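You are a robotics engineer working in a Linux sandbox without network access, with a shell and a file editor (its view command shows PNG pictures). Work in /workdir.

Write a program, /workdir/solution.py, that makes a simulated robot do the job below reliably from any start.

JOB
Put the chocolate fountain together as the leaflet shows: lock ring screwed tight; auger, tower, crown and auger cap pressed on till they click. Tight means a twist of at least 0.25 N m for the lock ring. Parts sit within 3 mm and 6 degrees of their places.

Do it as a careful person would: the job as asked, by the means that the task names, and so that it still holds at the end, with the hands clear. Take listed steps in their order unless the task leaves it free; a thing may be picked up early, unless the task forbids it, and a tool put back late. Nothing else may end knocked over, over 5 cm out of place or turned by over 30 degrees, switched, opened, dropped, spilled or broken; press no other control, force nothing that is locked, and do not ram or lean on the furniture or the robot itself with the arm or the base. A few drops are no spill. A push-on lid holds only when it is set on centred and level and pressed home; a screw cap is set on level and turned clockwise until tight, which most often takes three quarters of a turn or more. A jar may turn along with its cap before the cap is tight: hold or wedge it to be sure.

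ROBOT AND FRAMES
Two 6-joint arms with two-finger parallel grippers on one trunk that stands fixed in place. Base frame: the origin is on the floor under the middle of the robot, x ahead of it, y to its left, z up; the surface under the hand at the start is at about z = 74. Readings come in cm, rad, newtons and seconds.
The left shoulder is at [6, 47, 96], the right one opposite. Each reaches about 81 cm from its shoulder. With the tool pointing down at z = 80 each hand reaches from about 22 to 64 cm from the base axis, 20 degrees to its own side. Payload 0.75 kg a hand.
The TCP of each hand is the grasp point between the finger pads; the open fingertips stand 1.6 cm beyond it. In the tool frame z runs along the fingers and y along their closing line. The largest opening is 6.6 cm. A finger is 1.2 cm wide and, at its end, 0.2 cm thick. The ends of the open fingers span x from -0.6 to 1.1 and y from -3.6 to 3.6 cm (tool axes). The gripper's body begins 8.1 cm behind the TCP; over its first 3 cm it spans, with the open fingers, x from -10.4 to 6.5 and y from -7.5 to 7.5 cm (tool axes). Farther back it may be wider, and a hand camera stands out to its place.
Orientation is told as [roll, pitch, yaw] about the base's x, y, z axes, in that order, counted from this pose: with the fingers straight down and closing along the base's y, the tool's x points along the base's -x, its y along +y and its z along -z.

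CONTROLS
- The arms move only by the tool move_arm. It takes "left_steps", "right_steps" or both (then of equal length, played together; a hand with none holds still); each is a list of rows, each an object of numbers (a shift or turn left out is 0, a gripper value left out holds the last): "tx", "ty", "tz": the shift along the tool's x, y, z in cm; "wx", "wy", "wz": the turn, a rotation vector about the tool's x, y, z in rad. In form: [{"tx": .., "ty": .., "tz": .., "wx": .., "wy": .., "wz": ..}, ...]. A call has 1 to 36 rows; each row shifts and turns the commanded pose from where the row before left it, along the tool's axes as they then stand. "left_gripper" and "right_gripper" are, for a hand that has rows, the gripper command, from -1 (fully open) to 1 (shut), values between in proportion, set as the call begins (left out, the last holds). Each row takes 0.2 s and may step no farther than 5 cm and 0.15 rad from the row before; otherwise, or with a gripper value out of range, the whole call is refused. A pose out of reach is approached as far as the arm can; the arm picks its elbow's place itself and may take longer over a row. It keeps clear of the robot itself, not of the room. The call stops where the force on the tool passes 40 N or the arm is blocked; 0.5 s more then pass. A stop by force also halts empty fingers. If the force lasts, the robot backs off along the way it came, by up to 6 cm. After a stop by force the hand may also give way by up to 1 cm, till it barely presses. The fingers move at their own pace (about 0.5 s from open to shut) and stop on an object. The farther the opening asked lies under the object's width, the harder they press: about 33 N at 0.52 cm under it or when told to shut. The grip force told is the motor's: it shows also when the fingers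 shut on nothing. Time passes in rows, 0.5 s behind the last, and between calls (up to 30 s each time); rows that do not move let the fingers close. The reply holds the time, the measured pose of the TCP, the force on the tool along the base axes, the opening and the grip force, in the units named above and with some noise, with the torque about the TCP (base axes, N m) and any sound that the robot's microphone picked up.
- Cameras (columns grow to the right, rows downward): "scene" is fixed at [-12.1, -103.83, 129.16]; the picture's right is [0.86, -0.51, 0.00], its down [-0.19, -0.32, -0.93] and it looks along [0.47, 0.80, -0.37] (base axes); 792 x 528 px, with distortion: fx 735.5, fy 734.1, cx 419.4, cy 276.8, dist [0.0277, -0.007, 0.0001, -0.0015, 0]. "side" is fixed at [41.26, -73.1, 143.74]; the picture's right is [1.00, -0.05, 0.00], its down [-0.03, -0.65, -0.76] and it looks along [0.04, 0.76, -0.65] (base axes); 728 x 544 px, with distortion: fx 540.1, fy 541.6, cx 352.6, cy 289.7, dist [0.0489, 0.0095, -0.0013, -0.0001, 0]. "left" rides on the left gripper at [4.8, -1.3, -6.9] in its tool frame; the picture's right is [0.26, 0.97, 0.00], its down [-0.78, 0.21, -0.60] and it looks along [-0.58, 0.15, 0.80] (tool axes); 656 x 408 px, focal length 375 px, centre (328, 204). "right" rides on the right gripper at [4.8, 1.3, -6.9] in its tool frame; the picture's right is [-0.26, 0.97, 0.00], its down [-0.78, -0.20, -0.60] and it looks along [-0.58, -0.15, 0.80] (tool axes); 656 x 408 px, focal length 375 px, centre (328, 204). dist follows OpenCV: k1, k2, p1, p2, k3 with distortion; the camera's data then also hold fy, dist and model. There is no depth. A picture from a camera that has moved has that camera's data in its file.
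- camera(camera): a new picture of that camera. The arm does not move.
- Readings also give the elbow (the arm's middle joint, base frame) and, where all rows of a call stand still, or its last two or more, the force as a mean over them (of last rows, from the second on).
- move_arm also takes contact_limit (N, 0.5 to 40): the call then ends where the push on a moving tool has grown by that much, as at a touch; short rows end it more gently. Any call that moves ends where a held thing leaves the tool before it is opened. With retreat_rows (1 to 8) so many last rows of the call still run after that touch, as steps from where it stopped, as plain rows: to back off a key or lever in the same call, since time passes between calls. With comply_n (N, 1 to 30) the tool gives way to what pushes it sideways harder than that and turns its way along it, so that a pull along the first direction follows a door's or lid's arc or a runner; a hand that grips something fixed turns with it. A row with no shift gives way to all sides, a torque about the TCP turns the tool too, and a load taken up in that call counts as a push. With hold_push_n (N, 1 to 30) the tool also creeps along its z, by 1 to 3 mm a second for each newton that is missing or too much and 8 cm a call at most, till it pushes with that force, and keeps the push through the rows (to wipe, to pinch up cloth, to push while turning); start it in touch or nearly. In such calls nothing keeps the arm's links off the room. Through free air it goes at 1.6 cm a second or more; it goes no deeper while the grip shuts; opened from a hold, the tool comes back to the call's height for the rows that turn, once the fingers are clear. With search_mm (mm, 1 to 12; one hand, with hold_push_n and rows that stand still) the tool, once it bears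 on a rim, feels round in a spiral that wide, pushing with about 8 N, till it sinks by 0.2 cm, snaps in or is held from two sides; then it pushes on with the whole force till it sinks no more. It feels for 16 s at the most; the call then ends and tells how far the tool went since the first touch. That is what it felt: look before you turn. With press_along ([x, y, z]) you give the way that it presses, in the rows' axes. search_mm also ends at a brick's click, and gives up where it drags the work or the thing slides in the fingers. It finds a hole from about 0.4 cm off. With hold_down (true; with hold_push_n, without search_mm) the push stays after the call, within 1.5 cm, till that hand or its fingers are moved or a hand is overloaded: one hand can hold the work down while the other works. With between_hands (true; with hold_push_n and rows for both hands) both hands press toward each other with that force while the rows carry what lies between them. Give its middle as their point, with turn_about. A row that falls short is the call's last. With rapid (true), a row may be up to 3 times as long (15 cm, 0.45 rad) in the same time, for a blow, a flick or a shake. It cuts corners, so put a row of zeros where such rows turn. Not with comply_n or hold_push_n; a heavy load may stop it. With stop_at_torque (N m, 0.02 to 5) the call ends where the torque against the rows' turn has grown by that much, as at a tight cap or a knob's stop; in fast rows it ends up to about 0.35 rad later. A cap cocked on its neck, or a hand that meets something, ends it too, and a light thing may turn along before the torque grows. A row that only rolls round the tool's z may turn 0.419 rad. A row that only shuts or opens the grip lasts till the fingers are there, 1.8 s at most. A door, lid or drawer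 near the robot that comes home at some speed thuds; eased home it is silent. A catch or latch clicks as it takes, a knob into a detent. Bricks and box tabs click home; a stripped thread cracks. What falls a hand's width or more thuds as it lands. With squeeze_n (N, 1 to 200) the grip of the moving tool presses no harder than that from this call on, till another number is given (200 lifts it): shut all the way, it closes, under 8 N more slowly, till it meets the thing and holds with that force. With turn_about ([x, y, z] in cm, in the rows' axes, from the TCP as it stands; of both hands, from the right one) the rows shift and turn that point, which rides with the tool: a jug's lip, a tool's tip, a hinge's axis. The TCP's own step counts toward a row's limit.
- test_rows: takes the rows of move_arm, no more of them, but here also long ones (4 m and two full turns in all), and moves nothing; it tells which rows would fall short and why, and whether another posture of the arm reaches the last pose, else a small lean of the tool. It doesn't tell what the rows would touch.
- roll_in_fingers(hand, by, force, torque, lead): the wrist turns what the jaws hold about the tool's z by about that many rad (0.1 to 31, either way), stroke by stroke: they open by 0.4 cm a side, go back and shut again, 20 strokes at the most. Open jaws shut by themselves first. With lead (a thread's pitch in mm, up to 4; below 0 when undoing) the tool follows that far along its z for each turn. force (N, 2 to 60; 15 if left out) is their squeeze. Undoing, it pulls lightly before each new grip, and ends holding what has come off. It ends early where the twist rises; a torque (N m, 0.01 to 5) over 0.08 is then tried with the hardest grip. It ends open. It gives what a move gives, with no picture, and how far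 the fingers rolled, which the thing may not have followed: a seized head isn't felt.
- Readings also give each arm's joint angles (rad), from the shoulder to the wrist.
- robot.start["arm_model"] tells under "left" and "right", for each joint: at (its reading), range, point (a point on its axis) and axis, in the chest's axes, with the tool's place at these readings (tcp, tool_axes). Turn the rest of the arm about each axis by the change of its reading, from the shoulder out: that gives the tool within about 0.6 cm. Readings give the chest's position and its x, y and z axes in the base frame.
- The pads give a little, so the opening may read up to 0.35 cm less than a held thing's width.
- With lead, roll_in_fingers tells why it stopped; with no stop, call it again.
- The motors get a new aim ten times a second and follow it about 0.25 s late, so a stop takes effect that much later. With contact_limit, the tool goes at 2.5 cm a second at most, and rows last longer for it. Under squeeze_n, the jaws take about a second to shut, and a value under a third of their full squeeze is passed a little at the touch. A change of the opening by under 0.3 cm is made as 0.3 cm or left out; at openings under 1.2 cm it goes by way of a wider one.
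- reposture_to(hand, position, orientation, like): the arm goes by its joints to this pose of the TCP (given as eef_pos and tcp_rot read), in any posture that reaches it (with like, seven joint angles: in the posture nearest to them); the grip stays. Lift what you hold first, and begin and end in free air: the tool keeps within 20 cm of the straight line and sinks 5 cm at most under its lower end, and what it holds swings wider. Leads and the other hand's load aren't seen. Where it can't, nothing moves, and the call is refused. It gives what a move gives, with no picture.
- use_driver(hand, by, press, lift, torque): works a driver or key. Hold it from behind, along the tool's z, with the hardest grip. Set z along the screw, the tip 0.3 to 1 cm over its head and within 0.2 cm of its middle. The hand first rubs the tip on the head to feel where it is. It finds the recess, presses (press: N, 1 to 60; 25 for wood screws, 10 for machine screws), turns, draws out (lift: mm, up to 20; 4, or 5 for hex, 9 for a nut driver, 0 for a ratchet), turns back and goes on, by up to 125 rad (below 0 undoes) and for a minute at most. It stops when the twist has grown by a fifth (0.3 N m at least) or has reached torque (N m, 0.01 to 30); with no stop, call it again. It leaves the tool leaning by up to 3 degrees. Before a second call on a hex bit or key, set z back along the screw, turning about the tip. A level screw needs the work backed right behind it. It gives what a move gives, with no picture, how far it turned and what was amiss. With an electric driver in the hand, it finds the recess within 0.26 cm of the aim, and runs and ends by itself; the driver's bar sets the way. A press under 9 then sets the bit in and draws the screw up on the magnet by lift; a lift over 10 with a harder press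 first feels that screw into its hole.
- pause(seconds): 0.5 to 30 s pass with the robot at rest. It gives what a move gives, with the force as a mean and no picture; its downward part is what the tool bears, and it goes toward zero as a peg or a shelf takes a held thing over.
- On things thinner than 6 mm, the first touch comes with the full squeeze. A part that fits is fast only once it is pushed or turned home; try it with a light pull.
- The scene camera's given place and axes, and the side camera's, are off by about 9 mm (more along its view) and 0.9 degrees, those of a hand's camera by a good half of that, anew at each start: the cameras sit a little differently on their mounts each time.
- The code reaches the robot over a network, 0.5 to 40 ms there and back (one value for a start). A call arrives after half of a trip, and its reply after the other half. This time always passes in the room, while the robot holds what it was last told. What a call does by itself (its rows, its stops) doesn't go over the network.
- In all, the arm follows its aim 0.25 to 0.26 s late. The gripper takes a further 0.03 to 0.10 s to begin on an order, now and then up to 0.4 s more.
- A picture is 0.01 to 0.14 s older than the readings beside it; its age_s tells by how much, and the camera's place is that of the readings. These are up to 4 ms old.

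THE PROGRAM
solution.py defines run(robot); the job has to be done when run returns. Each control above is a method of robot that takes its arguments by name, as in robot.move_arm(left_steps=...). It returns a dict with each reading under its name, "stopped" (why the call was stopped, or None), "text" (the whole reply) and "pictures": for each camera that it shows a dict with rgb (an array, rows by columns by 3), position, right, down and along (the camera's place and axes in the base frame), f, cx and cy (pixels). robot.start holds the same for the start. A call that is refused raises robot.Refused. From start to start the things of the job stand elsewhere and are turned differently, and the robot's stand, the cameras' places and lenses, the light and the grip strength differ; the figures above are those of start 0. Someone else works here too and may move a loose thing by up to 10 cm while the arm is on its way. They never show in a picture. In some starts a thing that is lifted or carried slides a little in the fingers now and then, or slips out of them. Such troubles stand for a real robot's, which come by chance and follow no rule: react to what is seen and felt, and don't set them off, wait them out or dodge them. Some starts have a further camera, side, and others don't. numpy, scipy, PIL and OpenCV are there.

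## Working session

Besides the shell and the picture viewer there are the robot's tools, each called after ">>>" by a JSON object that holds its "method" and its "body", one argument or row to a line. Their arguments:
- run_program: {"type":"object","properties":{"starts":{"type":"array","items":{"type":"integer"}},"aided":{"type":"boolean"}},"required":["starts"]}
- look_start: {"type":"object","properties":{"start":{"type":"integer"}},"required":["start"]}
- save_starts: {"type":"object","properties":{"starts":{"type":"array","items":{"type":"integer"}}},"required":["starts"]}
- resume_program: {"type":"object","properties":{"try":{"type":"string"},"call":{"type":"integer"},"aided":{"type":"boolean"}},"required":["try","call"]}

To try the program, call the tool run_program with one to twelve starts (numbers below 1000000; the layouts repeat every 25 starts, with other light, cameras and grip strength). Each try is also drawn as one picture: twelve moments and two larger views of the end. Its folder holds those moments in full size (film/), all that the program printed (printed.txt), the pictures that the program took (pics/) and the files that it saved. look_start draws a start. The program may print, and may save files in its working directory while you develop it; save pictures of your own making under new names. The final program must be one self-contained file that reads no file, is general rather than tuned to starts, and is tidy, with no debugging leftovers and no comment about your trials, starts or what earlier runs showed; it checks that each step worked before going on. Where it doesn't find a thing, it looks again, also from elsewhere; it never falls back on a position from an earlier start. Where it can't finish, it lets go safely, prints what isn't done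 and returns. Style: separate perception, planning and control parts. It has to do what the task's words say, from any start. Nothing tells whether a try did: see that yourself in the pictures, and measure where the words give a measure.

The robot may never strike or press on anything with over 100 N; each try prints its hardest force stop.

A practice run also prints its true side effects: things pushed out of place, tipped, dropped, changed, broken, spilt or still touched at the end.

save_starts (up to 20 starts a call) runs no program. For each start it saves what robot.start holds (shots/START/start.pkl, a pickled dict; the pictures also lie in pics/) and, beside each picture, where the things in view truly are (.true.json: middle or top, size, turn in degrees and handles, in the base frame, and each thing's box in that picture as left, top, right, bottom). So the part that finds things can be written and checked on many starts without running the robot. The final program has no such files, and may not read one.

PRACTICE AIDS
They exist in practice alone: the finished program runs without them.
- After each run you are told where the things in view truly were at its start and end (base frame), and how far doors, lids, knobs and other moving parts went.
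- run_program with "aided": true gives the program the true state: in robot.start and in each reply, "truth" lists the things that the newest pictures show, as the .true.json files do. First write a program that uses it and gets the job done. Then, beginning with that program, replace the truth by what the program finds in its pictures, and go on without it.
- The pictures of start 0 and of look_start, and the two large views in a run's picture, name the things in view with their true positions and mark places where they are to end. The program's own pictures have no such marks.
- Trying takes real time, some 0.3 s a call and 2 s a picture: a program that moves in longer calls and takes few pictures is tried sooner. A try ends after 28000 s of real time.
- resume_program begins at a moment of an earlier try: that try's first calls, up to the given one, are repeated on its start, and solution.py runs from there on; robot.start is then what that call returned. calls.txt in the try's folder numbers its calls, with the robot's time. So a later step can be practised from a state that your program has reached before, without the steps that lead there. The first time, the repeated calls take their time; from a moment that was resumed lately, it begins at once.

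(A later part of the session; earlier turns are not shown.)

```bash
cd /workdir; ls; ls dev src; wc -l src/*.py; cat src/1_base.py
```

```text
dev
pics
runs
shots
solution.py
src
src_v1
start0
dev:
_sol.py
a1.py
a2.py
a3.py
a4.py
a5.py
build.py
bundle.pkl
bundle.py
colstat.py
data.py
e1.py
e2.py
e3.py
e4.py
e5.py
ed.py
fingerfit.py
fingers.pkl
j1.py
j2.py
j3.py
j4.py
j5.py
kin1.py
kin2.py
kit.py
moves.pkl
off.py
ov0.png
ov1.png
ov2.py
ov3.py
overview.py
p1.py
p2.py
pics.py
rec.py
replay.py
resume.py
s1.py
sheet.py
show.sh
sum.sh
t1.py
t2.py
t3.py
t4.py
t5.py
tools.py
v.png
v2.png
v3.png
vis.py
x1.py
x2.py
x3.py
x4.py

src:
1_base.py
2_perception.py
3_planning.py
4_control.py
5_job.py
   360 src/1_base.py
   714 src/2_perception.py
   362 src/3_planning.py
   198 src/4_control.py
   458 src/5_job.py
  2092 total
"""Puts the chocolate fountain together with two arms.

Perception  fits the parts' outlines to the hand cameras' pictures. One Kalman filter holds
            the parts' poses and the errors of both arms, which it learns along the way.
Planning    picks grasps, viewpoints and paths that are in reach and clear of everything.
Control     moves the soft arms joint by joint against their friction, and presses.
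Job         goes through the leaflet's steps and checks each before it begins the next.

Lengths are in cm, angles in rad, and poses are 4 x 4 matrices in the base frame.
"""
import heapq
import itertools
from dataclasses import dataclass

import cv2
import numpy as np
from scipy.ndimage import distance_transform_edt, grey_closing, grey_opening
from scipy.spatial import cKDTree
from scipy.spatial.transform import Rotation

TABLE = 74.0
HANDS = ("left", "right")
SIDE = {"left": 1.0, "right": -1.0}
OTHER = {"left": "right", "right": "left"}
X, Y, Z = np.eye(3)
DOWNWARD = np.diag([-1.0, 1.0, -1.0])
DEG = np.pi / 180


class Setback(Exception):
    """A step went wrong in a way that a fresh attempt may mend."""


# ======================================================================================
# Geometry
# ======================================================================================

def norm(v):
    return float(np.linalg.norm(v))


def unit(v):
    return np.asarray(v, float) / np.linalg.norm(v, axis=-1, keepdims=True)


def skew(v):
    return np.array([[0, -v[2], v[1]], [v[2], 0, -v[0]], [-v[1], v[0], 0]])


def rotation(vector):
    return cv2.Rodrigues(np.asarray(vector, float))[0]


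def rotation_vector(matrix):
    return Rotation.from_matrix(matrix).as_rotvec()


def rotation_onto(a, b):
    """The smallest rotation that takes direction a to direction b."""
    axis = skew(a) @ b
    if norm(axis) < 1e-9:
        return np.eye(3) if a @ b > 0 else rotation(np.pi * unit(skew(a) @ [0.6, 0.8, 0.1]))
    return rotation(unit(axis) * np.arctan2(norm(axis), a @ b))


def frame(position=(0, 0, 0), axes=np.eye(3)):
    pose = np.eye(4)
    pose[:3, :3], pose[:3, 3] = axes, position
    return pose


def inverse(pose):
    return frame(-pose[:3, 3] @ pose[:3, :3], pose[:3, :3].T)


def apply(pose, points):
    return np.asarray(points) @ pose[:3, :3].T + pose[:3, 3]


def shifted(pose, shift):
    return frame(pose[:3, 3] + shift, pose[:3, :3])


def nudged(pose, change):
    """The pose shifted by change[:3] and turned about its own origin by change[3:]."""
    return frame(pose[:3, 3] + change[:3], rotation(change[3:]) @ pose[:3, :3])


def difference(pose, other):
    """The change that takes other to pose."""
    return np.r_[pose[:3, 3] - other[:3, 3], rotation_vector(pose[:3, :3] @ other[:3, :3].T)]


def upright_on(goal, pose):
    """The goal, turned about its own z axis so as to be nearest to a pose."""
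    return frame(goal[:3, 3], rotation_onto(pose[:3, 2], goal[:3, 2]) @ pose[:3, :3])


def leaning(azimuth, tilt):
    """Tool axes that lean from straight down toward an azimuth, the hand camera underneath."""
    return rotation(azimuth * Z) @ rotation(-tilt * Y) @ DOWNWARD


def circles(outline, count):
    """Points on the circles that (radius, height) pairs sweep about the z axis."""
    angle = np.arange(count) * 2 * np.pi / count
    return np.array([(r * np.cos(a), r * np.sin(a), z) for r, z in outline for a in angle])


# ======================================================================================
# The parts
# ======================================================================================

class Shape:
    """A turned part. Its outline runs clockwise as (radius, height, shows as a crease)."""

    CELL = 0.1
    PHASES = (0.0,)

    def __init__(self, colour, outline, bulk=0.0):
        outline = np.array(outline, float)
        self.colour, self.bulk = colour, bulk
        self.corners, self.creases = outline[:, :2], outline[:, 2] > 0
        self.sides = np.roll(self.corners, -1, 0) - self.corners
        self.normals = unit(self.sides[:, ::-1] * [-1, 1])
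        self.radius, self.height = self.corners.max(0)
        self.middle = Z * self.height / 2
        self.size = np.hypot(self.radius, self.height / 2)
        skin = np.array([corner + side * u for corner, side in zip(self.corners, self.sides)
                         for u in np.arange(0, 1, 1.5 / max(norm(side), 1.5))])
        self.surface = circles(skin + [bulk, 0], int(6 + 2 * self.radius))
        areas = np.cumsum(np.linalg.norm(self.sides, axis=1) * (self.corners[:, 0] + self.sides[:, 0] / 2))
        side, u = np.divmod(np.interp(np.arange(0.5, 80) / 80, np.r_[0, areas / areas[-1]], range(len(areas) + 1)), 1)
        side, angle = side.astype(int), np.arange(80) * 2.4
        r, z = (self.corners[side] + u[:, None] * self.sides[side] - 0.12 * self.normals[side]).T
        self.inside = np.c_[r * np.cos(angle), r * np.sin(angle), z]
        self.hull = circles(cv2.convexHull(self.corners.astype(np.float32))[:, 0] + [bulk, 0], 16)
        solid = np.ones((450, 220), np.uint8)
        cv2.fillPoly(solid, [np.round((self.corners + [0, 12]) / self.CELL).astype(np.int32)], 0)
        self.distances = distance_transform_edt(solid) * self.CELL - bulk

    def distance(self, points):
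        """Distance from points in the part's frame to the part."""
        column = np.minimum(np.hypot(points[:, 0], points[:, 1]) / self.CELL + 0.5, 219)
        row = np.clip((points[:, 2] + 12) / self.CELL + 0.5, 0, 449)
        return self.distances[row.astype(int), column.astype(int)]

    def contour(self, eye, spacing):
        """Points and tangents of the silhouettes and creases that face an eye."""
        reach, azimuth = np.hypot(eye[0], eye[1]) + 1e-9, np.arctan2(eye[1], eye[0])
        rows = []
        for i, (r, z) in enumerate(self.corners):
            before, after = self.normals[i - 1], self.normals[i]
            if r > 0:
                angle = np.linspace(0, 2 * np.pi, max(20, int(2 * np.pi * r / spacing)), endpoint=False)
                first, second = (n[0] * (reach * np.cos(angle) - r) + n[1] * (eye[2] - z) > 0
                                 for n in (before, after))
                convex = before[0] * after[1] < before[1] * after[0]
                keep = ((first != second) & convex) | (first & second & self.creases[i])
                rows += [(r, z, a, 0, 0, 1) for a in angle[keep]]
            grazing = (after[0] * r - after[1] * (eye[2] - z)) / (max(after[0], 1e-9) * reach)
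            if after[0] > 0.05 and abs(grazing) < 1:
                count = int(norm(self.sides[i]) / spacing)
                rows += [(*(self.corners[i] + self.sides[i] * (k + 0.5) / count),
                          sign * np.arccos(grazing), after[1], -after[0], 0)
                         for k in range(count) for sign in (1, -1)]
        r, z, angle, outward, upward, around = np.array(rows).reshape(-1, 6).T
        cos, sin = np.cos(angle + azimuth), np.sin(angle + azimuth)
        return (np.c_[r * cos, r * sin, z],
                np.c_[outward * cos - around * sin, outward * sin + around * cos, upward])

    def hides(self, points, eye, skip):
        """Whether the part lies between each point and the eye, all in its frame."""
        length = np.linalg.norm(eye - points, axis=1, keepdims=True)
        ray = (eye - points) / length
        nr, nz = self.normals.T
        level = (self.normals * self.corners).sum(1)
        start, rate = level - nz * points[:, 2:], -nz * ray[:, 2:]
        a = nr ** 2 * (ray[:, :2] ** 2).sum(1)[:, None] - rate ** 2
        b = nr ** 2 * (ray[:, :2] * points[:, :2]).sum(1)[:, None] - start * rate
        c = nr ** 2 * (points[:, :2] ** 2).sum(1)[:, None] - start ** 2
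        root = np.sqrt(np.maximum(b * b - a * c, 0))
        hidden = np.zeros(len(points), bool)
        for sign in (1, -1):
            t = (sign * root - b) / np.where(abs(a) < 1e-12, 1e-12, a)
            r = np.hypot(points[:, :1] + t * ray[:, :1], points[:, 1:2] + t * ray[:, 1:2])
            z = points[:, 2:] + t * ray[:, 2:]
            along = ((r - self.corners[:, 0]) * self.sides[:, 0]
                     + (z - self.corners[:, 1]) * self.sides[:, 1]) / (self.sides ** 2).sum(1)
            hidden |= ((t > skip) & (t < length) & (along >= 0) & (along <= 1)
                       & (abs(nr * r + nz * z - level) < 1e-4)).any(1)
        return hidden


class Auger(Shape):
    """A shaft with a right-handed flight. How it is turned about its axis is tried out at each sight."""

    PHASES = np.arange(6) * np.pi / 3
    SHAFT, RIM, PITCH, THICKNESS, SPAN = 0.42, 0.95, 1.755, 0.12, (1.8, 14.1)

    def contour(self, eye, spacing):
        points, tangents = super().contour(eye, spacing)
        slope = self.PITCH / (2 * np.pi)
        angle = np.arange(*np.divide(self.SPAN, slope), 1.5 * spacing / self.RIM)
        outward = np.c_[np.cos(angle), np.sin(angle), 0 * angle]
        rim, onward = self.RIM * outward + slope * angle[:, None] * Z, np.cross(Z, outward) * self.RIM + slope * Z
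        upper = (((eye - rim) * outward).sum(1) > 0) != (((eye - rim) * np.cross(outward, onward)).sum(1) > 0)
        rim[:, 2] += self.THICKNESS * (upper - 0.5)
        aside = abs(rim @ unit(np.cross(Z, eye) + 1e-9)) > self.SHAFT + 0.05
        return np.vstack([points, rim[aside]]), np.vstack([tangents, unit(onward[aside])])

    def hides(self, points, eye, skip):
        path = points[:, None] + unit(eye - points)[:, None] * np.arange(0.25, 3.5, 0.2)[:, None]
        turns = np.floor(path[..., 2] / self.PITCH - np.unwrap(np.arctan2(path[..., 1], path[..., 0])) / (2 * np.pi))
        within = ((np.hypot(path[..., 0], path[..., 1]) < self.RIM)
                  & (path[..., 2] > self.SPAN[0]) & (path[..., 2] < self.SPAN[1]))
        crossing = (turns[:, 1:] != turns[:, :-1]) & within[:, 1:] & within[:, :-1]
        return super().hides(points, eye, skip) | crossing.any(1)


def tier(bore, collar, height, dome):
    return Shape("steel", [(bore, dome[0][1] - 0.25, 1), (bore, height, 1), (collar, height, 1),
                           (collar, dome[0][1], 1), *[(r, z, 0) for r, z in dome[1:]],
                           (dome[0][0], 0, 1), (dome[0][0] - 0.3, 0, 0)])


SHAPES = {
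    "base": Shape("maroon", [(0, 8.7, 0), (0.5, 8.7, 0), (0.5, 9.89, 1), (0.62, 10, 0), (0.97, 10, 1),
                             (1.07, 9.88, 1), (1.07, 8.72, 1), (1.42, 8.72, 0), (1.48, 8.59, 0),
                             (1.48, 6.17, 1), (5.38, 6.17, 1), (5.38, 5.85, 0), (6.45, 5.53, 0),
                             (6.84, 5.07, 0), (6.98, 4.17, 0), (7.4, 0.52, 0), (7.25, 0, 0), (0, 0, 0)]),
    "basin": Shape("steel", [(1.57, 0, 1), (1.57, 0.41, 1), (5.5, 0.41, 1), (8.53, 2.6, 1),
                             (8.53, 4, 1), (8.8, 4, 1), (8.8, 2.39, 1), (5.52, 0, 1)]),
    "large tier": tier(2.14, 2.51, 3.5, [(6.81, 2.37), (3.3, 2.24), (4.2, 2.0), (5.3, 1.6), (6.2, 0.92)]),
    "medium tier": tier(1.82, 2.19, 3.1, [(5.36, 1.97), (2.8, 1.88), (3.4, 1.7), (4.2, 1.34), (4.92, 0.75)]),
    "small tier": tier(1.5, 1.86, 2.7, [(4.02, 1.6), (2.25, 1.53), (2.7, 1.37), (3.25, 1.06), (3.72, 0.6)]),
    "tower": Shape("steel", [(1.13, 0, 1), (1.13, 13.5, 1), (1.45, 13.46, 1), (1.45, 10.83, 1),
                             (1.76, 10.82, 1), (1.76, 7.54, 1), (2.08, 7.53, 1), (2.08, 4.06, 1),
                             (2.42, 4.05, 1), (2.42, 0, 1)]),
    "crown": Shape("gold", [(1.52, 0, 1), (1.52, 0.96, 0), (1.14, 0.96, 1), (1.14, 1.32, 1), (2.44, 1.82, 1),
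                            (2.44, 2.6, 1), (2.68, 2.6, 1), (2.68, 1.7, 1), (1.8, 1.15, 1), (1.8, 0, 1)]),
    "lock ring": Shape("black", [(1.53, 0, 1), (1.53, 1.4, 1), (2.46, 1.4, 1), (2.46, 0, 1)]),
    "sealing ring": Shape("red", [(1.6, 0, 1), (1.6, 0.8, 1), (2.27, 0.8, 1), (2.27, 0, 1)]),
    "auger cap": Shape("black", [(0, 1.8, 0), (0.99, 1.8, 0), (1.15, 1.69, 0), (1.21, 1.55, 0),
                                 (1.21, 0, 1), (0, 0, 0)]),
    "block": Shape("gold", [(0, 1.8, 0), (3, 1.8, 0), (3, 0, 0), (0, 0, 0)], bulk=1.2),
    "auger": Auger("steel", [(0, 16.6, 0), (0.28, 16.6, 0), (0.38, 16.5, 0), (0.38, 14.3, 0), (0.42, 14, 0),
                             (0.42, 1.8, 0), (0.45, 1.4, 0), (0.45, 0.06, 0), (0.39, 0, 0), (0, 0, 0)], bulk=0.55),
}


# ======================================================================================
# The robot's build
# ======================================================================================

FOCAL, CENTRE, PICTURE = 375.1, np.array([327.5, 203.5]), (408, 656)
OPENING = 6.6
FINGERTIP = 1.6
FINGER_EDGES = np.array([[(-1.94, 0.485, -3.27), (-0.16, -0.012, 1.59)],
                         [(-0.16, -0.01, 1.59), (0.8, -0.015, 1.59)],
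                         [(0.805, 0.206, 1.59), (1.583, 1.887, -2.27)]])
FINGER = np.array([[(-0.16, 0, 1.6), (0.8, 0, 1.6), (0.8, 0.2, 1.6), (-0.16, 0.2, 1.6)],
                   [(-2.6, 0.6, -5), (3.2, 0.6, -5), (2.9, 3.0, -5), (-2.0, 3.0, -5)]])


def slab(x, y, z):
    return np.array([[(x[0], y[0], level), (x[1], y[0], level), (x[1], y[1], level), (x[0], y[1], level)]
                     for level in z], float)


GRIPPER = [slab((-2.6, 3.0), (-6.3, 6.3), (-5, -8)), slab((-2.8, 2.8), (-7.5, 7.5), (-8, -11.3)),
           slab((4.0, 6.5), (-2.6, 2.6), (-6.2, -9.5)), slab((-11, -6), (-2.6, 2.6), (-9.5, -13.6)),
           slab((-6, 3.2), (-3, 3), (-11.3, -14.5)), slab((-3, 3), (-3.2, 3.2), (-14.5, -22))]


def fingers(width):
    return [FINGER * [1, side, 1] + side * Y * width / 2 for side in (1, -1)]


def shell(solid, spacing):
    """Points that cover a solid given as two facing quadrilaterals."""
    def steps(a, b):
        return np.linspace(0, 1, int(norm(a - b) / spacing) + 2)
    points = []
    for u in steps(solid[0, 0], solid[1, 0]):
        a, b, c, d = solid[0] + u * (solid[1] - solid[0])
        points += [a + v * (b - a) + w * (d - a + v * (a - b + c - d))
                   for v in steps(a, b) for w in steps(a, d) if {u, v, w} & {0, 1}]
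    return np.array(points)


GRIPPER_POINTS = np.vstack([shell(solid, 2.6) for solid in GRIPPER])
FINGER_POINTS = shell(FINGER, 1.3)


def nominal_mount(hand):
    """The hand camera's pose in the tool's frame, as drawn."""
    along = unit([-0.577, 0.1528 * SIDE[hand], 0.8023])
    right = unit([0.256 * SIDE[hand], 0.9667, 0])
    return frame([4.8, -1.3 * SIDE[hand], -6.9], np.array([right, np.cross(along, right), along]).T)


class Chain:
    """Kinematics of one arm."""

    UPPER_ARM, FOREARM, HAND = np.array([5.955, 0, 30.0]), 30.0, 19.97
    LOW = np.array([-3.054, -1.815, 0.22, -3.054, -1.83, -3.054])
    HIGH = np.array([3.054, 1.22, 3.1, 3.054, 2.19, 3.054])
    FLANGE = rotation(np.pi / 2 * Y)

    def __init__(self, hand, start):
        self.side = SIDE[hand]
        self.shoulder = np.add(start["chest position"], start["arm_model"][hand]["point"][1])

    def forward(self, q):
        """The tool's pose, and each joint's place and axis."""
        waist = rotation(-self.side * q[0] * Z)
        elbow = self.shoulder + waist @ rotation(q[1] * Y) @ self.UPPER_ARM
        forearm = waist @ rotation((q[1] + q[2] - np.pi / 2) * Y) @ rotation(-self.side * q[3] * X)
        wrist = elbow + forearm[:, 0] * self.FOREARM
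        hand = forearm @ rotation(q[4] * Y) @ rotation(-self.side * q[5] * X)
        places = np.array([self.shoulder, self.shoulder, elbow, elbow, wrist, wrist])
        axes = np.array([-self.side * Z, waist[:, 1], waist[:, 1], -self.side * forearm[:, 0],
                         forearm[:, 1], -self.side * hand[:, 0]])
        return frame(wrist + hand[:, 0] * self.HAND, hand @ self.FLANGE), places, axes

    def jacobian(self, q, point=None):
        pose, places, axes = self.forward(q)
        point = pose[:3, 3] if point is None else point
        return np.vstack([np.cross(axes, point - places).T, axes.T])

    def solutions(self, pose):
        """The joint angles that give a pose, for either way of bending the wrist."""
        wrist = pose[:3, 3] - pose[:3, 2] * self.HAND - self.shoulder
        upper, offset = norm(self.UPPER_ARM), np.arctan2(self.UPPER_ARM[0], self.UPPER_ARM[2])
        cos = (wrist @ wrist - upper ** 2 - self.FOREARM ** 2) / (2 * upper * self.FOREARM)
        if abs(cos) > 1:
            return []
        azimuth, bend = np.arctan2(wrist[1], wrist[0]), np.arccos(cos)
        lift = (np.pi / 2 - np.arctan2(wrist[2], norm(wrist[:2])) - offset
                - np.arctan2(self.FOREARM * np.sin(bend), upper + self.FOREARM * cos))
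        forearm = rotation(azimuth * Z) @ rotation((lift + bend + offset - np.pi / 2) * Y)
        m = forearm.T @ pose[:3, :3] @ self.FLANGE.T
        return [np.array([-self.side * azimuth, lift, bend + offset,
                          -self.side * np.arctan2(s * m[1, 0], -s * m[2, 0]),
                          s * np.arccos(np.clip(m[0, 0], -1, 1)),
                          -self.side * np.arctan2(s * m[0, 1], s * m[0, 2])]) for s in (1, -1)]

    def refined(self, q, pose):
        """Rounded joint readings, made to agree with the finer reading of the tool's pose."""
        scale = np.array([1, 1, 1, 20, 20, 20])
        for _ in range(2):
            jacobian = self.jacobian(q) * scale[:, None]
            error = difference(pose, self.forward(q)[0]) * scale
            q = q + np.linalg.solve(jacobian.T @ jacobian + np.eye(6), jacobian.T @ error)
        return q

    def azimuth(self, point):
        return np.arctan2(point[1] - self.shoulder[1], point[0] - self.shoulder[0])
```

```bash
cd /workdir; cat src/3_planning.py
```

```text
# ======================================================================================
# Planning
# ======================================================================================

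@dataclass(frozen=True)
class Hold:
    """Where the pads take a part: how high, how far beside its axis, how wide it is there, and how deep."""
    height: float
    width: float
    depth: float
    aside: float = 0.0

    def tool(self, tilt):
        """The tool's pose in the part's frame."""
        return frame([0, self.aside, self.height], leaning(0, tilt)) @ frame([-0.32, 0, self.depth - FINGERTIP])

    @property
    def opening(self):
        return min(self.width + 2.0, OPENING)


class Prod(Hold):
    """Where the fingertips, a width apart, bear on a part from above."""

    def tool(self, tilt):
        return frame([self.depth * tilt, 0, self.height], leaning(0, tilt)) @ frame([-0.8, 0, -FINGERTIP])

    @property
    def opening(self):
        return self.width


@dataclass(frozen=True)
class Step:
    """A step of the leaflet. Gates are the tight spots on the way down, as (part, height on it, play)."""
    name: str
    finish: str
    gates: tuple
    host: str
    seat: float
    holds: tuple
    tilts: tuple
    shut: float = 0.0
    prod: Prod = None

    @property
    def grip(self):
        """The least width of the part between the pads."""
        return self.shut or min(hold.width for hold in self.holds)


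STEPS = [
    Step("basin", "rest", (("base", 8.72, 0.12),), "base", 6.17,
         (Hold(3.4, 0.27, 0.6, 8.665), Hold(3.4, 0.27, 0.6, -8.665)), (0, 10, 20, 30)),
    Step("sealing ring", "rest", (("base", 8.72, 0.14),), "base", 6.58,
         (Hold(0.5, 4.4, 0.35),), (0, 8, 16, 24, 30), shut=3.85),
    Step("lock ring", "screw", (("base", 8.72, 0.1),), "base", 7.38,
         (Hold(0.9, 4.92, 0.5),), (0, 8, 16, 24, 30, 35)),
    Step("auger", "click", (("base", 10.0, 0.15),), "base", 8.6,
         (Hold(15.5, 0.76, 0.6),), (15, 30, 45, 60, 75, 90)),
    Step("tower", "click", (("auger", 14.3, 0.18), ("base", 10.0, 0.12)), "base", 8.8,
         (Hold(5.9, 4.16, 1.1), Hold(9.1, 3.52, 1.1)), (45, 55, 65, 75, 90, 105, -60, -75, -90)),
    Step("large tier", "rest", (("tower", 5.41, 0.06),), "tower", 1.96,
         (Hold(3.1, 5.02, 0.5),), (45, 50, 55, 60)),
    Step("medium tier", "rest", (("tower", 9.1, 0.06),), "tower", 5.85,
         (Hold(2.7, 4.38, 0.5),), (35, 40, 45, 50, 55)),
    Step("small tier", "rest", (("tower", 12.13, 0.05),), "tower", 9.54,
         (Hold(2.33, 3.72, 0.5),), (20, 30, 40, 45, 50)),
    Step("crown", "click", (("tower", 13.48, 0.07),), "tower", 12.55,
         (Hold(2.15, 5.36, 0.7),), (10, 20, 30, 40, 45, 50), prod=Prod(1.52, 2.9, 0.6)),
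    Step("auger cap", "click", (("auger", 16.6, 0.06),), "auger", 15.6,
         (Hold(1.15, 2.42, 0.55),), (10, 20, 30, 40, 45), prod=Prod(1.8, 0.7, 0.0)),
]

OVERVIEWS = {"left": [(30, 44, -35, -28), (50, 44, 25, -18), (50, 34, -15, -8), (54, 34, -45, 2),
                      (42, 24, -65, -18), (26, 34, -65, -8), (30, 34, -60, -28)],
             "right": [(30, -39, -10, -18), (50, -49, 25, -18), (46, -29, -5, -18), (46, -19, 65, 2),
                       (26, -9, 30, -8), (30, -19, 80, -8), (30, -24, 15, -18)]}
HOME = {"left": (28, 40, -30, -15), "right": (28, -40, 30, -15)}
STANDOFF, LIFT, HEADROOM = 6.0, 5.0, 3.0


@dataclass
class Grasp:
    """How a hand takes a part: turned by spin about the part's axis, and coming from an approach posture."""
    cost: float
    hand: str
    hold: Hold
    tilt: float
    spin: float
    posture: np.ndarray
    approach: np.ndarray

    @property
    def rider(self):
        """The part's pose in the tool's frame."""
        return inverse(self.hold.tool(self.tilt))


def spun(pose, angle):
    return pose @ frame(axes=rotation(angle * Z))


def backed(tool, distance):
    return shifted(tool, -distance * tool[:3, 2])


class Room:
    """What one arm has to keep clear of."""

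    FOREARM, THICKNESS = np.linspace(0, 1, 9)[:, None], 3.8

    def __init__(self, scene, hand, others=(), without=()):
        """others are the postures that the other arm is reckoned with."""
        model = scene.model
        self.model, self.terrain, self.hand = model, scene.terrain, hand
        self.parts = {name: inverse(model.pose(name)) for name, parent in model.parents.items()
                      if parent not in HANDS and name not in without}
        clouds, load = [], model.held(OTHER[hand])
        for q in others:
            tool, forearm = self.limbs(OTHER[hand], q)
            clouds += [apply(tool, GRIPPER_POINTS), apply(tool, self.fingers(OPENING))]
            clouds += [forearm + 0.7 * self.THICKNESS * way for way in np.vstack([np.eye(3), -np.eye(3)])]
            if load:
                clouds.append(apply(tool @ model.local(load), SHAPES[load].surface))
        self.other = cKDTree(np.vstack(clouds)) if clouds else None

    @staticmethod
    def fingers(width):
        return np.vstack([FINGER_POINTS * [1, side, 1] + side * Y * width / 2 for side in (1, -1)])

    def limbs(self, hand, q):
        tool, places = self.model.arm(hand, q)
        return tool, places[4] + self.FOREARM * (places[2] - places[4])

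    def distance(self, points, but=(), table=True):
        least = self.terrain.distance(points).min()
        if table:
            least = min(least, points[:, 2].min() - TABLE)
        for name, back in self.parts.items():
            if name not in but:
                least = min(least, SHAPES[name].distance(apply(back, points)).min())
        if self.other:
            least = min(least, self.other.query(points, distance_upper_bound=9)[0].min() - 1.5)
        return least

    def body(self, q):
        """How far the gripper's body and the forearm are from anything."""
        tool, forearm = self.limbs(self.hand, q)
        return min(self.distance(apply(tool, GRIPPER_POINTS)), self.distance(forearm) - self.THICKNESS)

    def clearance(self, q, width):
        """How far the arm, its fingers and what they hold are from anything."""
        points, load = self.fingers(width), self.model.held(self.hand)
        if load:
            points = np.vstack([points, apply(self.model.local(load), SHAPES[load].surface)])
        return min(self.body(q), self.distance(apply(self.model.arm(self.hand, q)[0], points)))


class Planner:
    """Chooses postures and paths from what the scene holds."""

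    def __init__(self, scene):
        self.scene, self.model = scene, scene.model
        self.failures = []

    def overhead(self, hand, spot):
        x, y, azimuth, tilt = spot
        return self.posture(hand, frame(), frame([x, y, TABLE + 32], leaning(azimuth * DEG, tilt * DEG)))

    def posture(self, hand, rider, goal):
        """A posture with little roll of the forearm that puts the rider on the goal, or None."""
        options = self.model.postures(hand, goal @ inverse(rider))
        if not options:
            return None
        q = min(options, key=lambda q: abs(q[3]))
        return q if abs(q[4]) > 25 * DEG else self.model.reach(hand, q, rider, goal, roll=0.0)

    @staticmethod
    def strain(q):
        """A cost for postures that are stretched out or near the joints' limits."""
        spare = np.minimum(q - Chain.LOW, Chain.HIGH - q)
        return (max(0.0, 50 * DEG - q[2]) / (20 * DEG)) ** 2 + (np.maximum(0, 1 - spare / (12 * DEG)) ** 2).sum() * 2

    @staticmethod
    def tightness(clearance, least, ample):
        return np.inf if clearance < least else 3 * max(0.0, (ample - clearance) / (ample - least)) ** 2

    def weakness(self, step, hand, q):
        """A cost for postures in which a downward push bears on the forearm's soft roll joint."""
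        tool, _, axes = self.model.chains[hand].forward(q)
        return (12 if step.finish == "click" else 3) * (np.cross(tool[:3, 2], Z) @ axes[3]) ** 2

    def top(self, name):
        """The height above the base's foot that a part has to clear."""
        return max(self.model.pose(other)[2, 3] - TABLE + SHAPES[other].height
                   for other, parent in self.model.parents.items()
                   if other != name and "base" in (other, parent))

    def ledges(self, name):
        """The heights above the base's foot at which a part may come to rest on the fountain's axis."""
        step = next(step for step in STEPS if step.name == name)
        stops = [(step.host, step.seat), *(gate[:2] for gate in step.gates)]
        heights = [self.model.pose(host)[2, 3] - TABLE + height for host, height in stops]
        return np.arange(min(heights), max(heights) + 0.5, 0.7)

    def picks(self, step, hand, hold, tilt, room):
        """The ways to take a part where it is."""
        pose, grasp = self.model.pose(step.name), hold.tool(tilt)
        spins = np.arange(24) * 15 * DEG
        if abs(pose[2, 2]) < 0.5:
            spins = np.arctan2(pose[2, 1], pose[2, 0]) + np.array([0, np.pi])
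        for spin in spins:
            goal = spun(pose, spin)
            q = self.posture(hand, inverse(grasp), goal)
            if q is None:
                continue
            tool = self.model.arm(hand, q)[0]
            away = self.model.line(hand, q, None, backed(tool, STANDOFF), STANDOFF)
            lifted = self.model.line(hand, q, None, shifted(tool, Z * LIFT), LIFT)
            if away and lifted:
                tips = min(room.distance(apply(backed(tool, back), room.fingers(hold.opening)), [step.name], False)
                           for back in (0.3, STANDOFF / 2))
                cost = (self.strain(q) + self.strain(away[-1]) + self.tightness(tips, 0.2, 1.5)
                        + self.tightness(min(room.body(q), room.body(away[-1]) - 1), 0.3, 2.5))
                yield Grasp(cost + 0.1 * q[3] ** 2 + 0.05 * q[5] ** 2, hand, hold, tilt, spin, q, away[-1])

    def arrivals(self, step, hand, rider, opening, room):
        """The ways to lower a part that rides on the tool into its seat, as (cost, posture over the fountain)."""
        base = self.model.pose("base")
        seat = frame([*base[:2, 3], self.model.pose(step.host)[2, 3] + step.seat])
        entry = frame([*base[:2, 3], TABLE + self.top(step.name) + HEADROOM])
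        for spin in self.model.chains[hand].azimuth(base[:3, 3]) + np.arange(-18, 18) * 10 * DEG:
            q = self.posture(hand, rider, spun(seat, spin))
            if q is None:
                continue
            tool = self.model.arm(hand, q)[0]
            up = self.model.line(hand, q, rider, shifted(tool @ rider, entry[:3, 3] - seat[:3, 3]), 7)
            away = self.model.line(hand, q, None, backed(tool, STANDOFF), STANDOFF)
            if up and away:
                tips = room.distance(apply(tool, room.fingers(opening)), ["basin"])
                yield (max(self.strain(q), self.strain(up[-1])) + self.tightness(tips, 0.0, 0.3)
                       + self.tightness(min(room.body(p) for p in [q] + up), 0.3, 2.0)
                       + self.weakness(step, hand, q) + 0.05 * q[5] ** 2), up[-1]

    def grasps(self, step):
        """The ways to take a part and to finish its step, the best first."""
        found, on_fountain = [], self.model.parents[step.name] == "base"
        for hand in HANDS:
            room, free = Room(self.scene, hand), Room(self.scene, hand, without=[step.name])
            for hold, tilt in itertools.product(step.holds, np.radians(step.tilts)):
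                grasp = min(self.picks(step, hand, hold, tilt, room), default=None,
                            key=lambda grasp: grasp.cost + on_fountain * self.weakness(step, hand, grasp.posture))
                if grasp is None or grasp.cost == np.inf:
                    continue
                if not on_fountain:
                    grasp.cost += min((cost for cost, _ in self.arrivals(step, hand, grasp.rider, hold.opening, free)),
                                      default=np.inf)
                elif step.finish == "screw":
                    pose = spun(self.model.pose(step.name), grasp.spin)
                    grasp.cost += 60 / (1 + sum(len(self.arc(hand, grasp.posture, grasp.rider, pose, way, free))
                                                for way in (1, -1)))
                else:
                    grasp.cost += self.weakness(step, hand, grasp.posture)
                grasp.cost += self.blame(step, grasp)
                found.append(grasp)
        return sorted((grasp for grasp in found if grasp.cost < np.inf), key=lambda grasp: grasp.cost)

    def prods(self, step):
        """The ways to bear on a part from above, the best first."""
        found = [grasp for hand in HANDS for room in [Room(self.scene, hand, without=[step.name, "auger", "tower"])]
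                 for tilt in np.radians((12, 20, 28, 36)) for grasp in self.picks(step, hand, step.prod, tilt, room)]
        for grasp in found:
            grasp.cost += self.weakness(step, grasp.hand, grasp.posture) + 3 * grasp.tilt ** 2 + self.blame(step, grasp)
        return sorted((grasp for grasp in found if grasp.cost < np.inf), key=lambda grasp: grasp.cost)

    def blame(self, step, grasp):
        """A cost for grasps that have failed before."""
        return 1.5 * sum((name, other.hand, other.hold, other.tilt) == (step.name, grasp.hand, grasp.hold, grasp.tilt)
                         for name, other in self.failures)

    def free_places(self, hand, room):
        """Where a hand can put down what it holds, nearest first, as (resting pose, posture above it)."""
        name = self.model.held(hand)
        rider, rests = self.model.local(name), resting_poses(name, False)[::3]
        spots = np.mgrid[30:60:4, -42:56:4, 0:1].reshape(3, -1).T
        wanted = (self.model.pose(name)[:3, 3] + [42, 30 * SIDE[hand], 0]) / 2
        for spot in spots[np.argsort(np.linalg.norm(spots - wanted, axis=1))]:
            options = []
            for rest in (shifted(rest, spot) for rest in rests):
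                if room.distance(apply(rest, SHAPES[name].surface), table=False) < 3.5:
                    continue
                for pose in (spun(rest, spin) for spin in np.arange(24) * 15 * DEG):
                    tool = pose @ inverse(rider)
                    if tool[2, 2] > -0.3 or abs(tool[2, 1]) > 0.25:
                        continue
                    down, up = (self.posture(hand, rider, shifted(pose, Z * height)) for height in (0.8, LIFT))
                    if down is not None and up is not None and room.body(down) > 0.3 and abs(up - down).max() < 0.6:
                        options.append((self.strain(down) + self.strain(up) + 0.1 * down[3] ** 2, pose, up))
            if options:
                yield min(options, key=lambda option: option[0])[1:]

    def arc(self, hand, q, rider, goal, way, room):
        """Postures that turn the rider about the goal's axis, one way, as far as the arm comfortably can."""
        path = [q]
        for angle in np.arange(1, 30) * 7 * DEG:
            q = self.model.reach(hand, q, rider, spun(goal, way * angle))
            if (q is None or abs(q - path[-1]).max() > 20 * DEG or room.body(q) < min(0.6, room.body(path[-1]) - 0.05)
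                    or self.strain(q) > max(1.0, self.strain(path[-1]))
                    or self.model.reach(hand, q, None, backed(self.model.arm(hand, q)[0], STANDOFF)) is None):
                break
            path.append(q)
        return path[1:]

    def viewpoints(self, hand, target, distance, elevations, room):
        """Postures from which a hand's camera has a point between its fingers, as (cost, posture, bearing)."""
        found, radial = [], self.model.chains[hand].azimuth(target)
        for turn, elevation, farther in itertools.product(range(-90, 91, 15), elevations, (0, 6)):
            seen = np.array([4.8, 0, -6.9]) + (distance + farther) * np.array([-np.sin(28 * DEG), 0, np.cos(28 * DEG)])
            axes = leaning(radial + turn * DEG, (62 - elevation) * DEG)
            q = self.posture(hand, frame(seen), frame(target, axes))
            if q is not None:
                cost = (self.strain(q) + self.tightness(room.clearance(q, OPENING), 2.5, 4.5) / 3
                        + 0.05 * farther + 0.1 * (turn * DEG) ** 2 + 0.05 * q[3] ** 2)
                found.append((cost, q, radial + turn * DEG))
        return sorted((item for item in found if item[0] < np.inf), key=lambda item: item[0])

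    def route(self, hand, start, goal, width, room):
        """The postures to swing through on the shortest clear way from start to goal, or None."""
        def travel(a, b):
            return float(abs(a - b) @ [60, 60, 45, 15, 25, 10])

        def is_clear(a, b):
            for u in np.linspace(0, 1, int(travel(a, b) / 2.5) + 2)[1:-1]:
                q = a + u * (b - a)
                if room.clearance(q, width) < min(2.5, *(gap + 0.05 * travel(q, end) for end, gap in ends)):
                    return False
            return True

        ends = [(q, room.clearance(q, width) - 0.3) for q in (start, goal)]
        nodes = [start, goal, self.overhead(hand, HOME[hand])]
        for q in (start, goal):
            tool = self.model.arm(hand, q)[0]
            inward = unit((self.model.chains[hand].shoulder - tool[:3, 3]) * [1, 1, 0])
            for up, back in ((6, 0), (14, 0), (24, 0), (4, 8), (12, 12), (24, 12), (32, 20)):
                nodes.append(self.model.reach(hand, q, None, shifted(tool, up * Z + back * inward)))
        nodes += [np.r_[a[:3], b[3:]] for a, b in itertools.product(nodes[3:], (start, goal)) if a is not None]
        nodes = nodes[:2] + [q for q in nodes[2:] if q is not None and room.clearance(q, width) > 2.5]
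        queue, reached = [(0.0, 0.0, (0,))], set()
        while queue:
            _, gone, path = heapq.heappop(queue)
            if path[-1] in reached or (len(path) > 1 and not is_clear(nodes[path[-2]], nodes[path[-1]])):
                continue
            if path[-1] == 1:
                return [nodes[i] for i in path[1:]]
            reached.add(path[-1])
            for i in set(range(len(nodes))) - reached:
                further = gone + travel(nodes[path[-1]], nodes[i]) + 10
                heapq.heappush(queue, (further + travel(nodes[i], goal), further, path + (i,)))
        return None
```

```bash
cd /workdir; cat src/4_control.py
```

```text
# ======================================================================================
# Control
# ======================================================================================

class Rig:
    """The robot with its latest readings."""

    def __init__(self, robot):
        self.robot = robot
        self.chains = {hand: Chain(hand, robot.start) for hand in HANDS}
        self.scene = Scene(self.chains)
        self.model, self.clicks = self.scene.model, 0
        self.note(robot.start)
        self.arms = {hand: Arm(self, hand) for hand in HANDS}

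    def listen(self, reply):
        self.clicks += any(sound in reply.get("text", "").partition("heard")[2] for sound in ("click", "snap"))
        return reply

    def note(self, reply):
        self.reply = self.listen(reply)
        self.poses = {hand: frame(reply[hand + "_eef_pos"],
                                  Rotation.from_euler("xyz", reply[hand + "_tcp_rot"]).as_matrix() @ DOWNWARD)
                      for hand in HANDS}
        self.joints = {hand: self.chains[hand].refined(np.delete(reply[hand + "_joint angles"], 2), self.poses[hand])
                       for hand in HANDS}
        self.widths = {hand: reply[hand + "_width"] for hand in HANDS}
        self.model.moved_to(self.joints)

    def view(self, hand):
        picture = self.listen(self.robot.camera(camera=hand))["pictures"][hand]
        return View(hand, Image(picture["rgb"]), self.joints, self.widths)


class Arm:
    """One soft arm. A joint moves only once its aim leads it by enough to overcome its friction."""

    STIFFNESS = np.array([70.0, 230.0, 220.0, 10.0, 100.0, 8.0])
    FRICTION = np.array([0.23, 0.15, 0.26, 0.17, 0.13, 0.38]) * DEG
    DROOP = np.array([(0, 0, 0), (0.89, 0.58, 0.27), (0, 0.58, 0.2), (0, 0, 0.5), (0, 0, 0.6), (0, 0, 0)]) * DEG / 30
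    SCATTER = np.array([0.04, 0.08, 0.08, 0.04, 0.04, 0.05]) * DEG

    def __init__(self, rig, hand):
        self.rig, self.hand, self.chain, self.model = rig, hand, rig.chains[hand], rig.model
        self.aim, self.trim, self.dropped = rig.poses[hand], np.zeros(6), False

    @property
    def q(self):
        return self.rig.joints[self.hand]

    @property
    def width(self):
        return self.rig.widths[self.hand]

    @property
    def pose(self):
        return self.model.arm(self.hand, self.q)[0]

    def holds(self, width):
        """Whether the fingers press on something of a width."""
        return not self.dropped and self.width > width - 0.55 and self.rig.reply[self.hand + "_finger_force"] > 0.5

    @property
    def twist(self):
        """The torque against a clockwise turn about the vertical, as the wrist's roll feels it."""
        along = self.pose[:3, 2]
        return along @ self.rig.reply[self.hand + "_wrist_torque"] / along[2]

    def aim_for(self, q, heading=0.0, lead=0.0):
        """The aim that brings the joints to q from one side, against their sag and friction, with some lead."""
        pose, places, axes = self.chain.forward(q)
        links = np.diff([places[0], places[2], places[4], pose[:3, 3]], axis=0)
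        sag = (self.DROOP * (axes @ np.cross(links, Z).T)).sum(1)
        friction = self.FRICTION + 0.5 * abs(sag)
        return q + sag + self.trim + lead + friction * (np.tanh(2 * lead / friction) if heading is None else heading)

    def learn(self, miss, heading):
        """Trims the sag, which grows with a load, by how far the joints have missed their goal in free air."""
        self.trim = np.clip(0.95 * self.trim + 0.15 * miss * abs(heading) * [0, 1, 1, 0, 0, 0], -0.3 * DEG, 0.3 * DEG)

    def went_through(self, reply):
        """Takes a reply in, and tells whether the arm has followed its aim to the end."""
        self.rig.note(reply)
        self.dropped |= "left the tool" in reply["text"]
        if reply["stopped"] or "as far as the arm can" in reply["text"]:
            self.aim = self.rig.poses[self.hand]
            return False
        return True

    def send(self, aims, rest=0, **options):
        """Moves the aim through joint angles. Tells whether the arm went through with it."""
        rows = []
        for pose in (self.chain.forward(aim)[0] for aim in aims):
            change = difference(pose, self.aim)
            count = int(max(norm(change[:3]) / 4.5, norm(change[3:]) / 0.14)) + 1
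            for _ in range(count):
                row = np.r_[change[:3] @ self.aim[:3, :3], change[3:] @ self.aim[:3, :3]] / count
                rows.append(dict(zip(("tx", "ty", "tz", "wx", "wy", "wz"), row.tolist())))
                self.aim = nudged(self.aim, change / count)
        rows += [{}] * rest
        return all(self.went_through(self.rig.robot.move_arm(**{self.hand + "_steps": rows[first:first + 36]}, **options))
                   for first in range(0, len(rows), 36))

    def grip(self, opening):
        """Sets the fingers to an opening; at 0 they shut on what is there."""
        if opening and abs(opening - self.width) < 0.1:
            return
        order = float(np.clip(1 - 2 * opening / OPENING, -1, 1))
        self.send([], rest=1, **{self.hand + "_gripper": order})
        self.dropped = False

    def swing(self, q):
        """Goes by the joints through free air, in halves where the robot finds no way for the whole."""
        aim = np.clip(self.aim_for(q, np.clip((q - self.q) / DEG, -1, 1)), Chain.LOW + 0.01, Chain.HIGH - 0.01)
        pose = self.chain.forward(aim)[0]
        angles = Rotation.from_matrix(pose[:3, :3] @ DOWNWARD).as_euler("xyz")
        try:
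            reply = self.rig.robot.reposture_to(hand=self.hand, position=pose[:3, 3].tolist(),
                                                orientation=angles.tolist(), like=np.insert(aim, 2, 0).tolist())
        except self.rig.robot.Refused:
            return abs(q - self.q).max() > 15 * DEG and self.swing((self.q + q) / 2) and self.swing(q)
        self.aim = pose
        return self.went_through(reply)

    def follow(self, path, free=True, lead=0.0, **options):
        """Moves through joint angles, leading each joint that has to move by its friction."""
        headings = np.diff([self.q, *path], axis=0)
        headings = np.sign(headings) * (abs(headings) > 1e-6)
        done = self.send([self.aim_for(q, heading, lead) for q, heading in zip(path, headings)], **options)
        if done and free and path:
            self.learn(path[-1] - self.q, headings[-1])
        return done

    def slide(self, rider, goal, pace=1.2, **options):
        """Takes a frame that rides on the tool straight to a goal."""
        path = self.model.line(self.hand, self.q, rider, goal, pace)
        if path is None:
            raise Setback("a straight move leaves the arm's reach")
        still = abs(path[-1] - self.q) < 0.04 * DEG
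        if not self.follow([np.where(still, self.q, q) for q in path], **options):
            raise Setback(f"the {self.hand} arm was stopped")

    def sweep(self, rider, goal):
        """Works a part that bears on a rim through the middle of its goal, and round about it."""
        toward = unit((goal[:3, 3] - (self.pose @ rider)[:3, 3]) * [1, 1, 0] + 1e-6)
        shifts = ([reach * toward for reach in np.arange(-0.1, 0.4, 0.08)]
                  + [rotation(angle * Z) @ toward * (0.4 - 0.025 * angle) for angle in np.arange(0.6, 13, 0.6)])
        path = [self.model.reach(self.hand, self.q, rider, shifted(goal, shift)) for shift in shifts]
        if not self.follow([q for q in path if q is not None], free=False):
            raise Setback(f"the {self.hand} arm was stopped")

    def settle(self, rider, goal, across, along, turn=0.6 * DEG, tries=5):
        """Brings the rider onto the goal's z axis within tolerances, moving as few joints as will do."""
        tolerance = np.array([across, across, along, turn, turn])
        for attempt in range(tries):
            error, slopes = self.model.miss(self.hand, self.q, rider, upright_on(goal, self.pose @ rider))
            error, slopes = error[:5] / tolerance, slopes[:5] / tolerance[:, None]
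            if max(norm(error[:2]), abs(error[2]), norm(error[3:])) < 1 + 0.15 * attempt:
                return True
            scatter = np.linalg.norm(slopes, axis=0) * self.SCATTER
            choices = []
            for used in list(itertools.product((0, 1), repeat=6))[1:]:
                levers = slopes * used
                moves = np.linalg.solve(levers.T @ levers + 100 * np.eye(6), levers.T @ error)
                choices.append((norm(levers @ moves - error) ** 2 + (scatter ** 2 + 0.05) @ used
                                + 100 * moves @ moves, moves))
            if not self.follow([self.q + min(choices, key=lambda choice: choice[0])[1]]):
                raise Setback(f"the {self.hand} arm was stopped")
        return False

    def lead(self, force, point):
        """How far the joints' aims have to lead for a force (N, base axes) at a point of the tool."""
        return self.chain.jacobian(self.q, apply(self.pose, point))[:3].T @ force / 100 / self.STIFFNESS

    def push(self, force, point, rows=4):
        """Bears on what the tool touches."""
        return self.blend(self.aim_for(self.q, None, self.lead(force, point)), rows)

    def wrench(self, rider, goal):
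        """Twists what the fingers hold clockwise while bearing down, so that the base stays. Gives the most twist."""
        start, lead, most = self.q, self.lead(-10 * Z, rider[:3, 3]), 0.0
        self.push(-10 * Z, rider[:3, 3])
        for angle in np.arange(2, 13, 2) * DEG:
            q = self.model.reach(self.hand, start, rider, spun(goal, -angle))
            if q is None or most > 0.6 or not self.send([self.aim_for(q, None, lead)]):
                break
            most = max(most, self.twist)
        self.blend(self.aim_for(self.q) + (self.chain.refined(self.q, self.aim) - self.q) * [0, 0, 0, 0, 0, 0.5], 3)
        return most

    def relax(self):
        """Takes the aim back to where the arm is, so that it bears on nothing."""
        return self.blend(self.aim_for(self.q), 3)

    def blend(self, aim, rows):
        last = self.chain.refined(self.q, self.aim)
        return self.send([last + (aim - last) * (k + 1) / rows for k in range(rows)])
```

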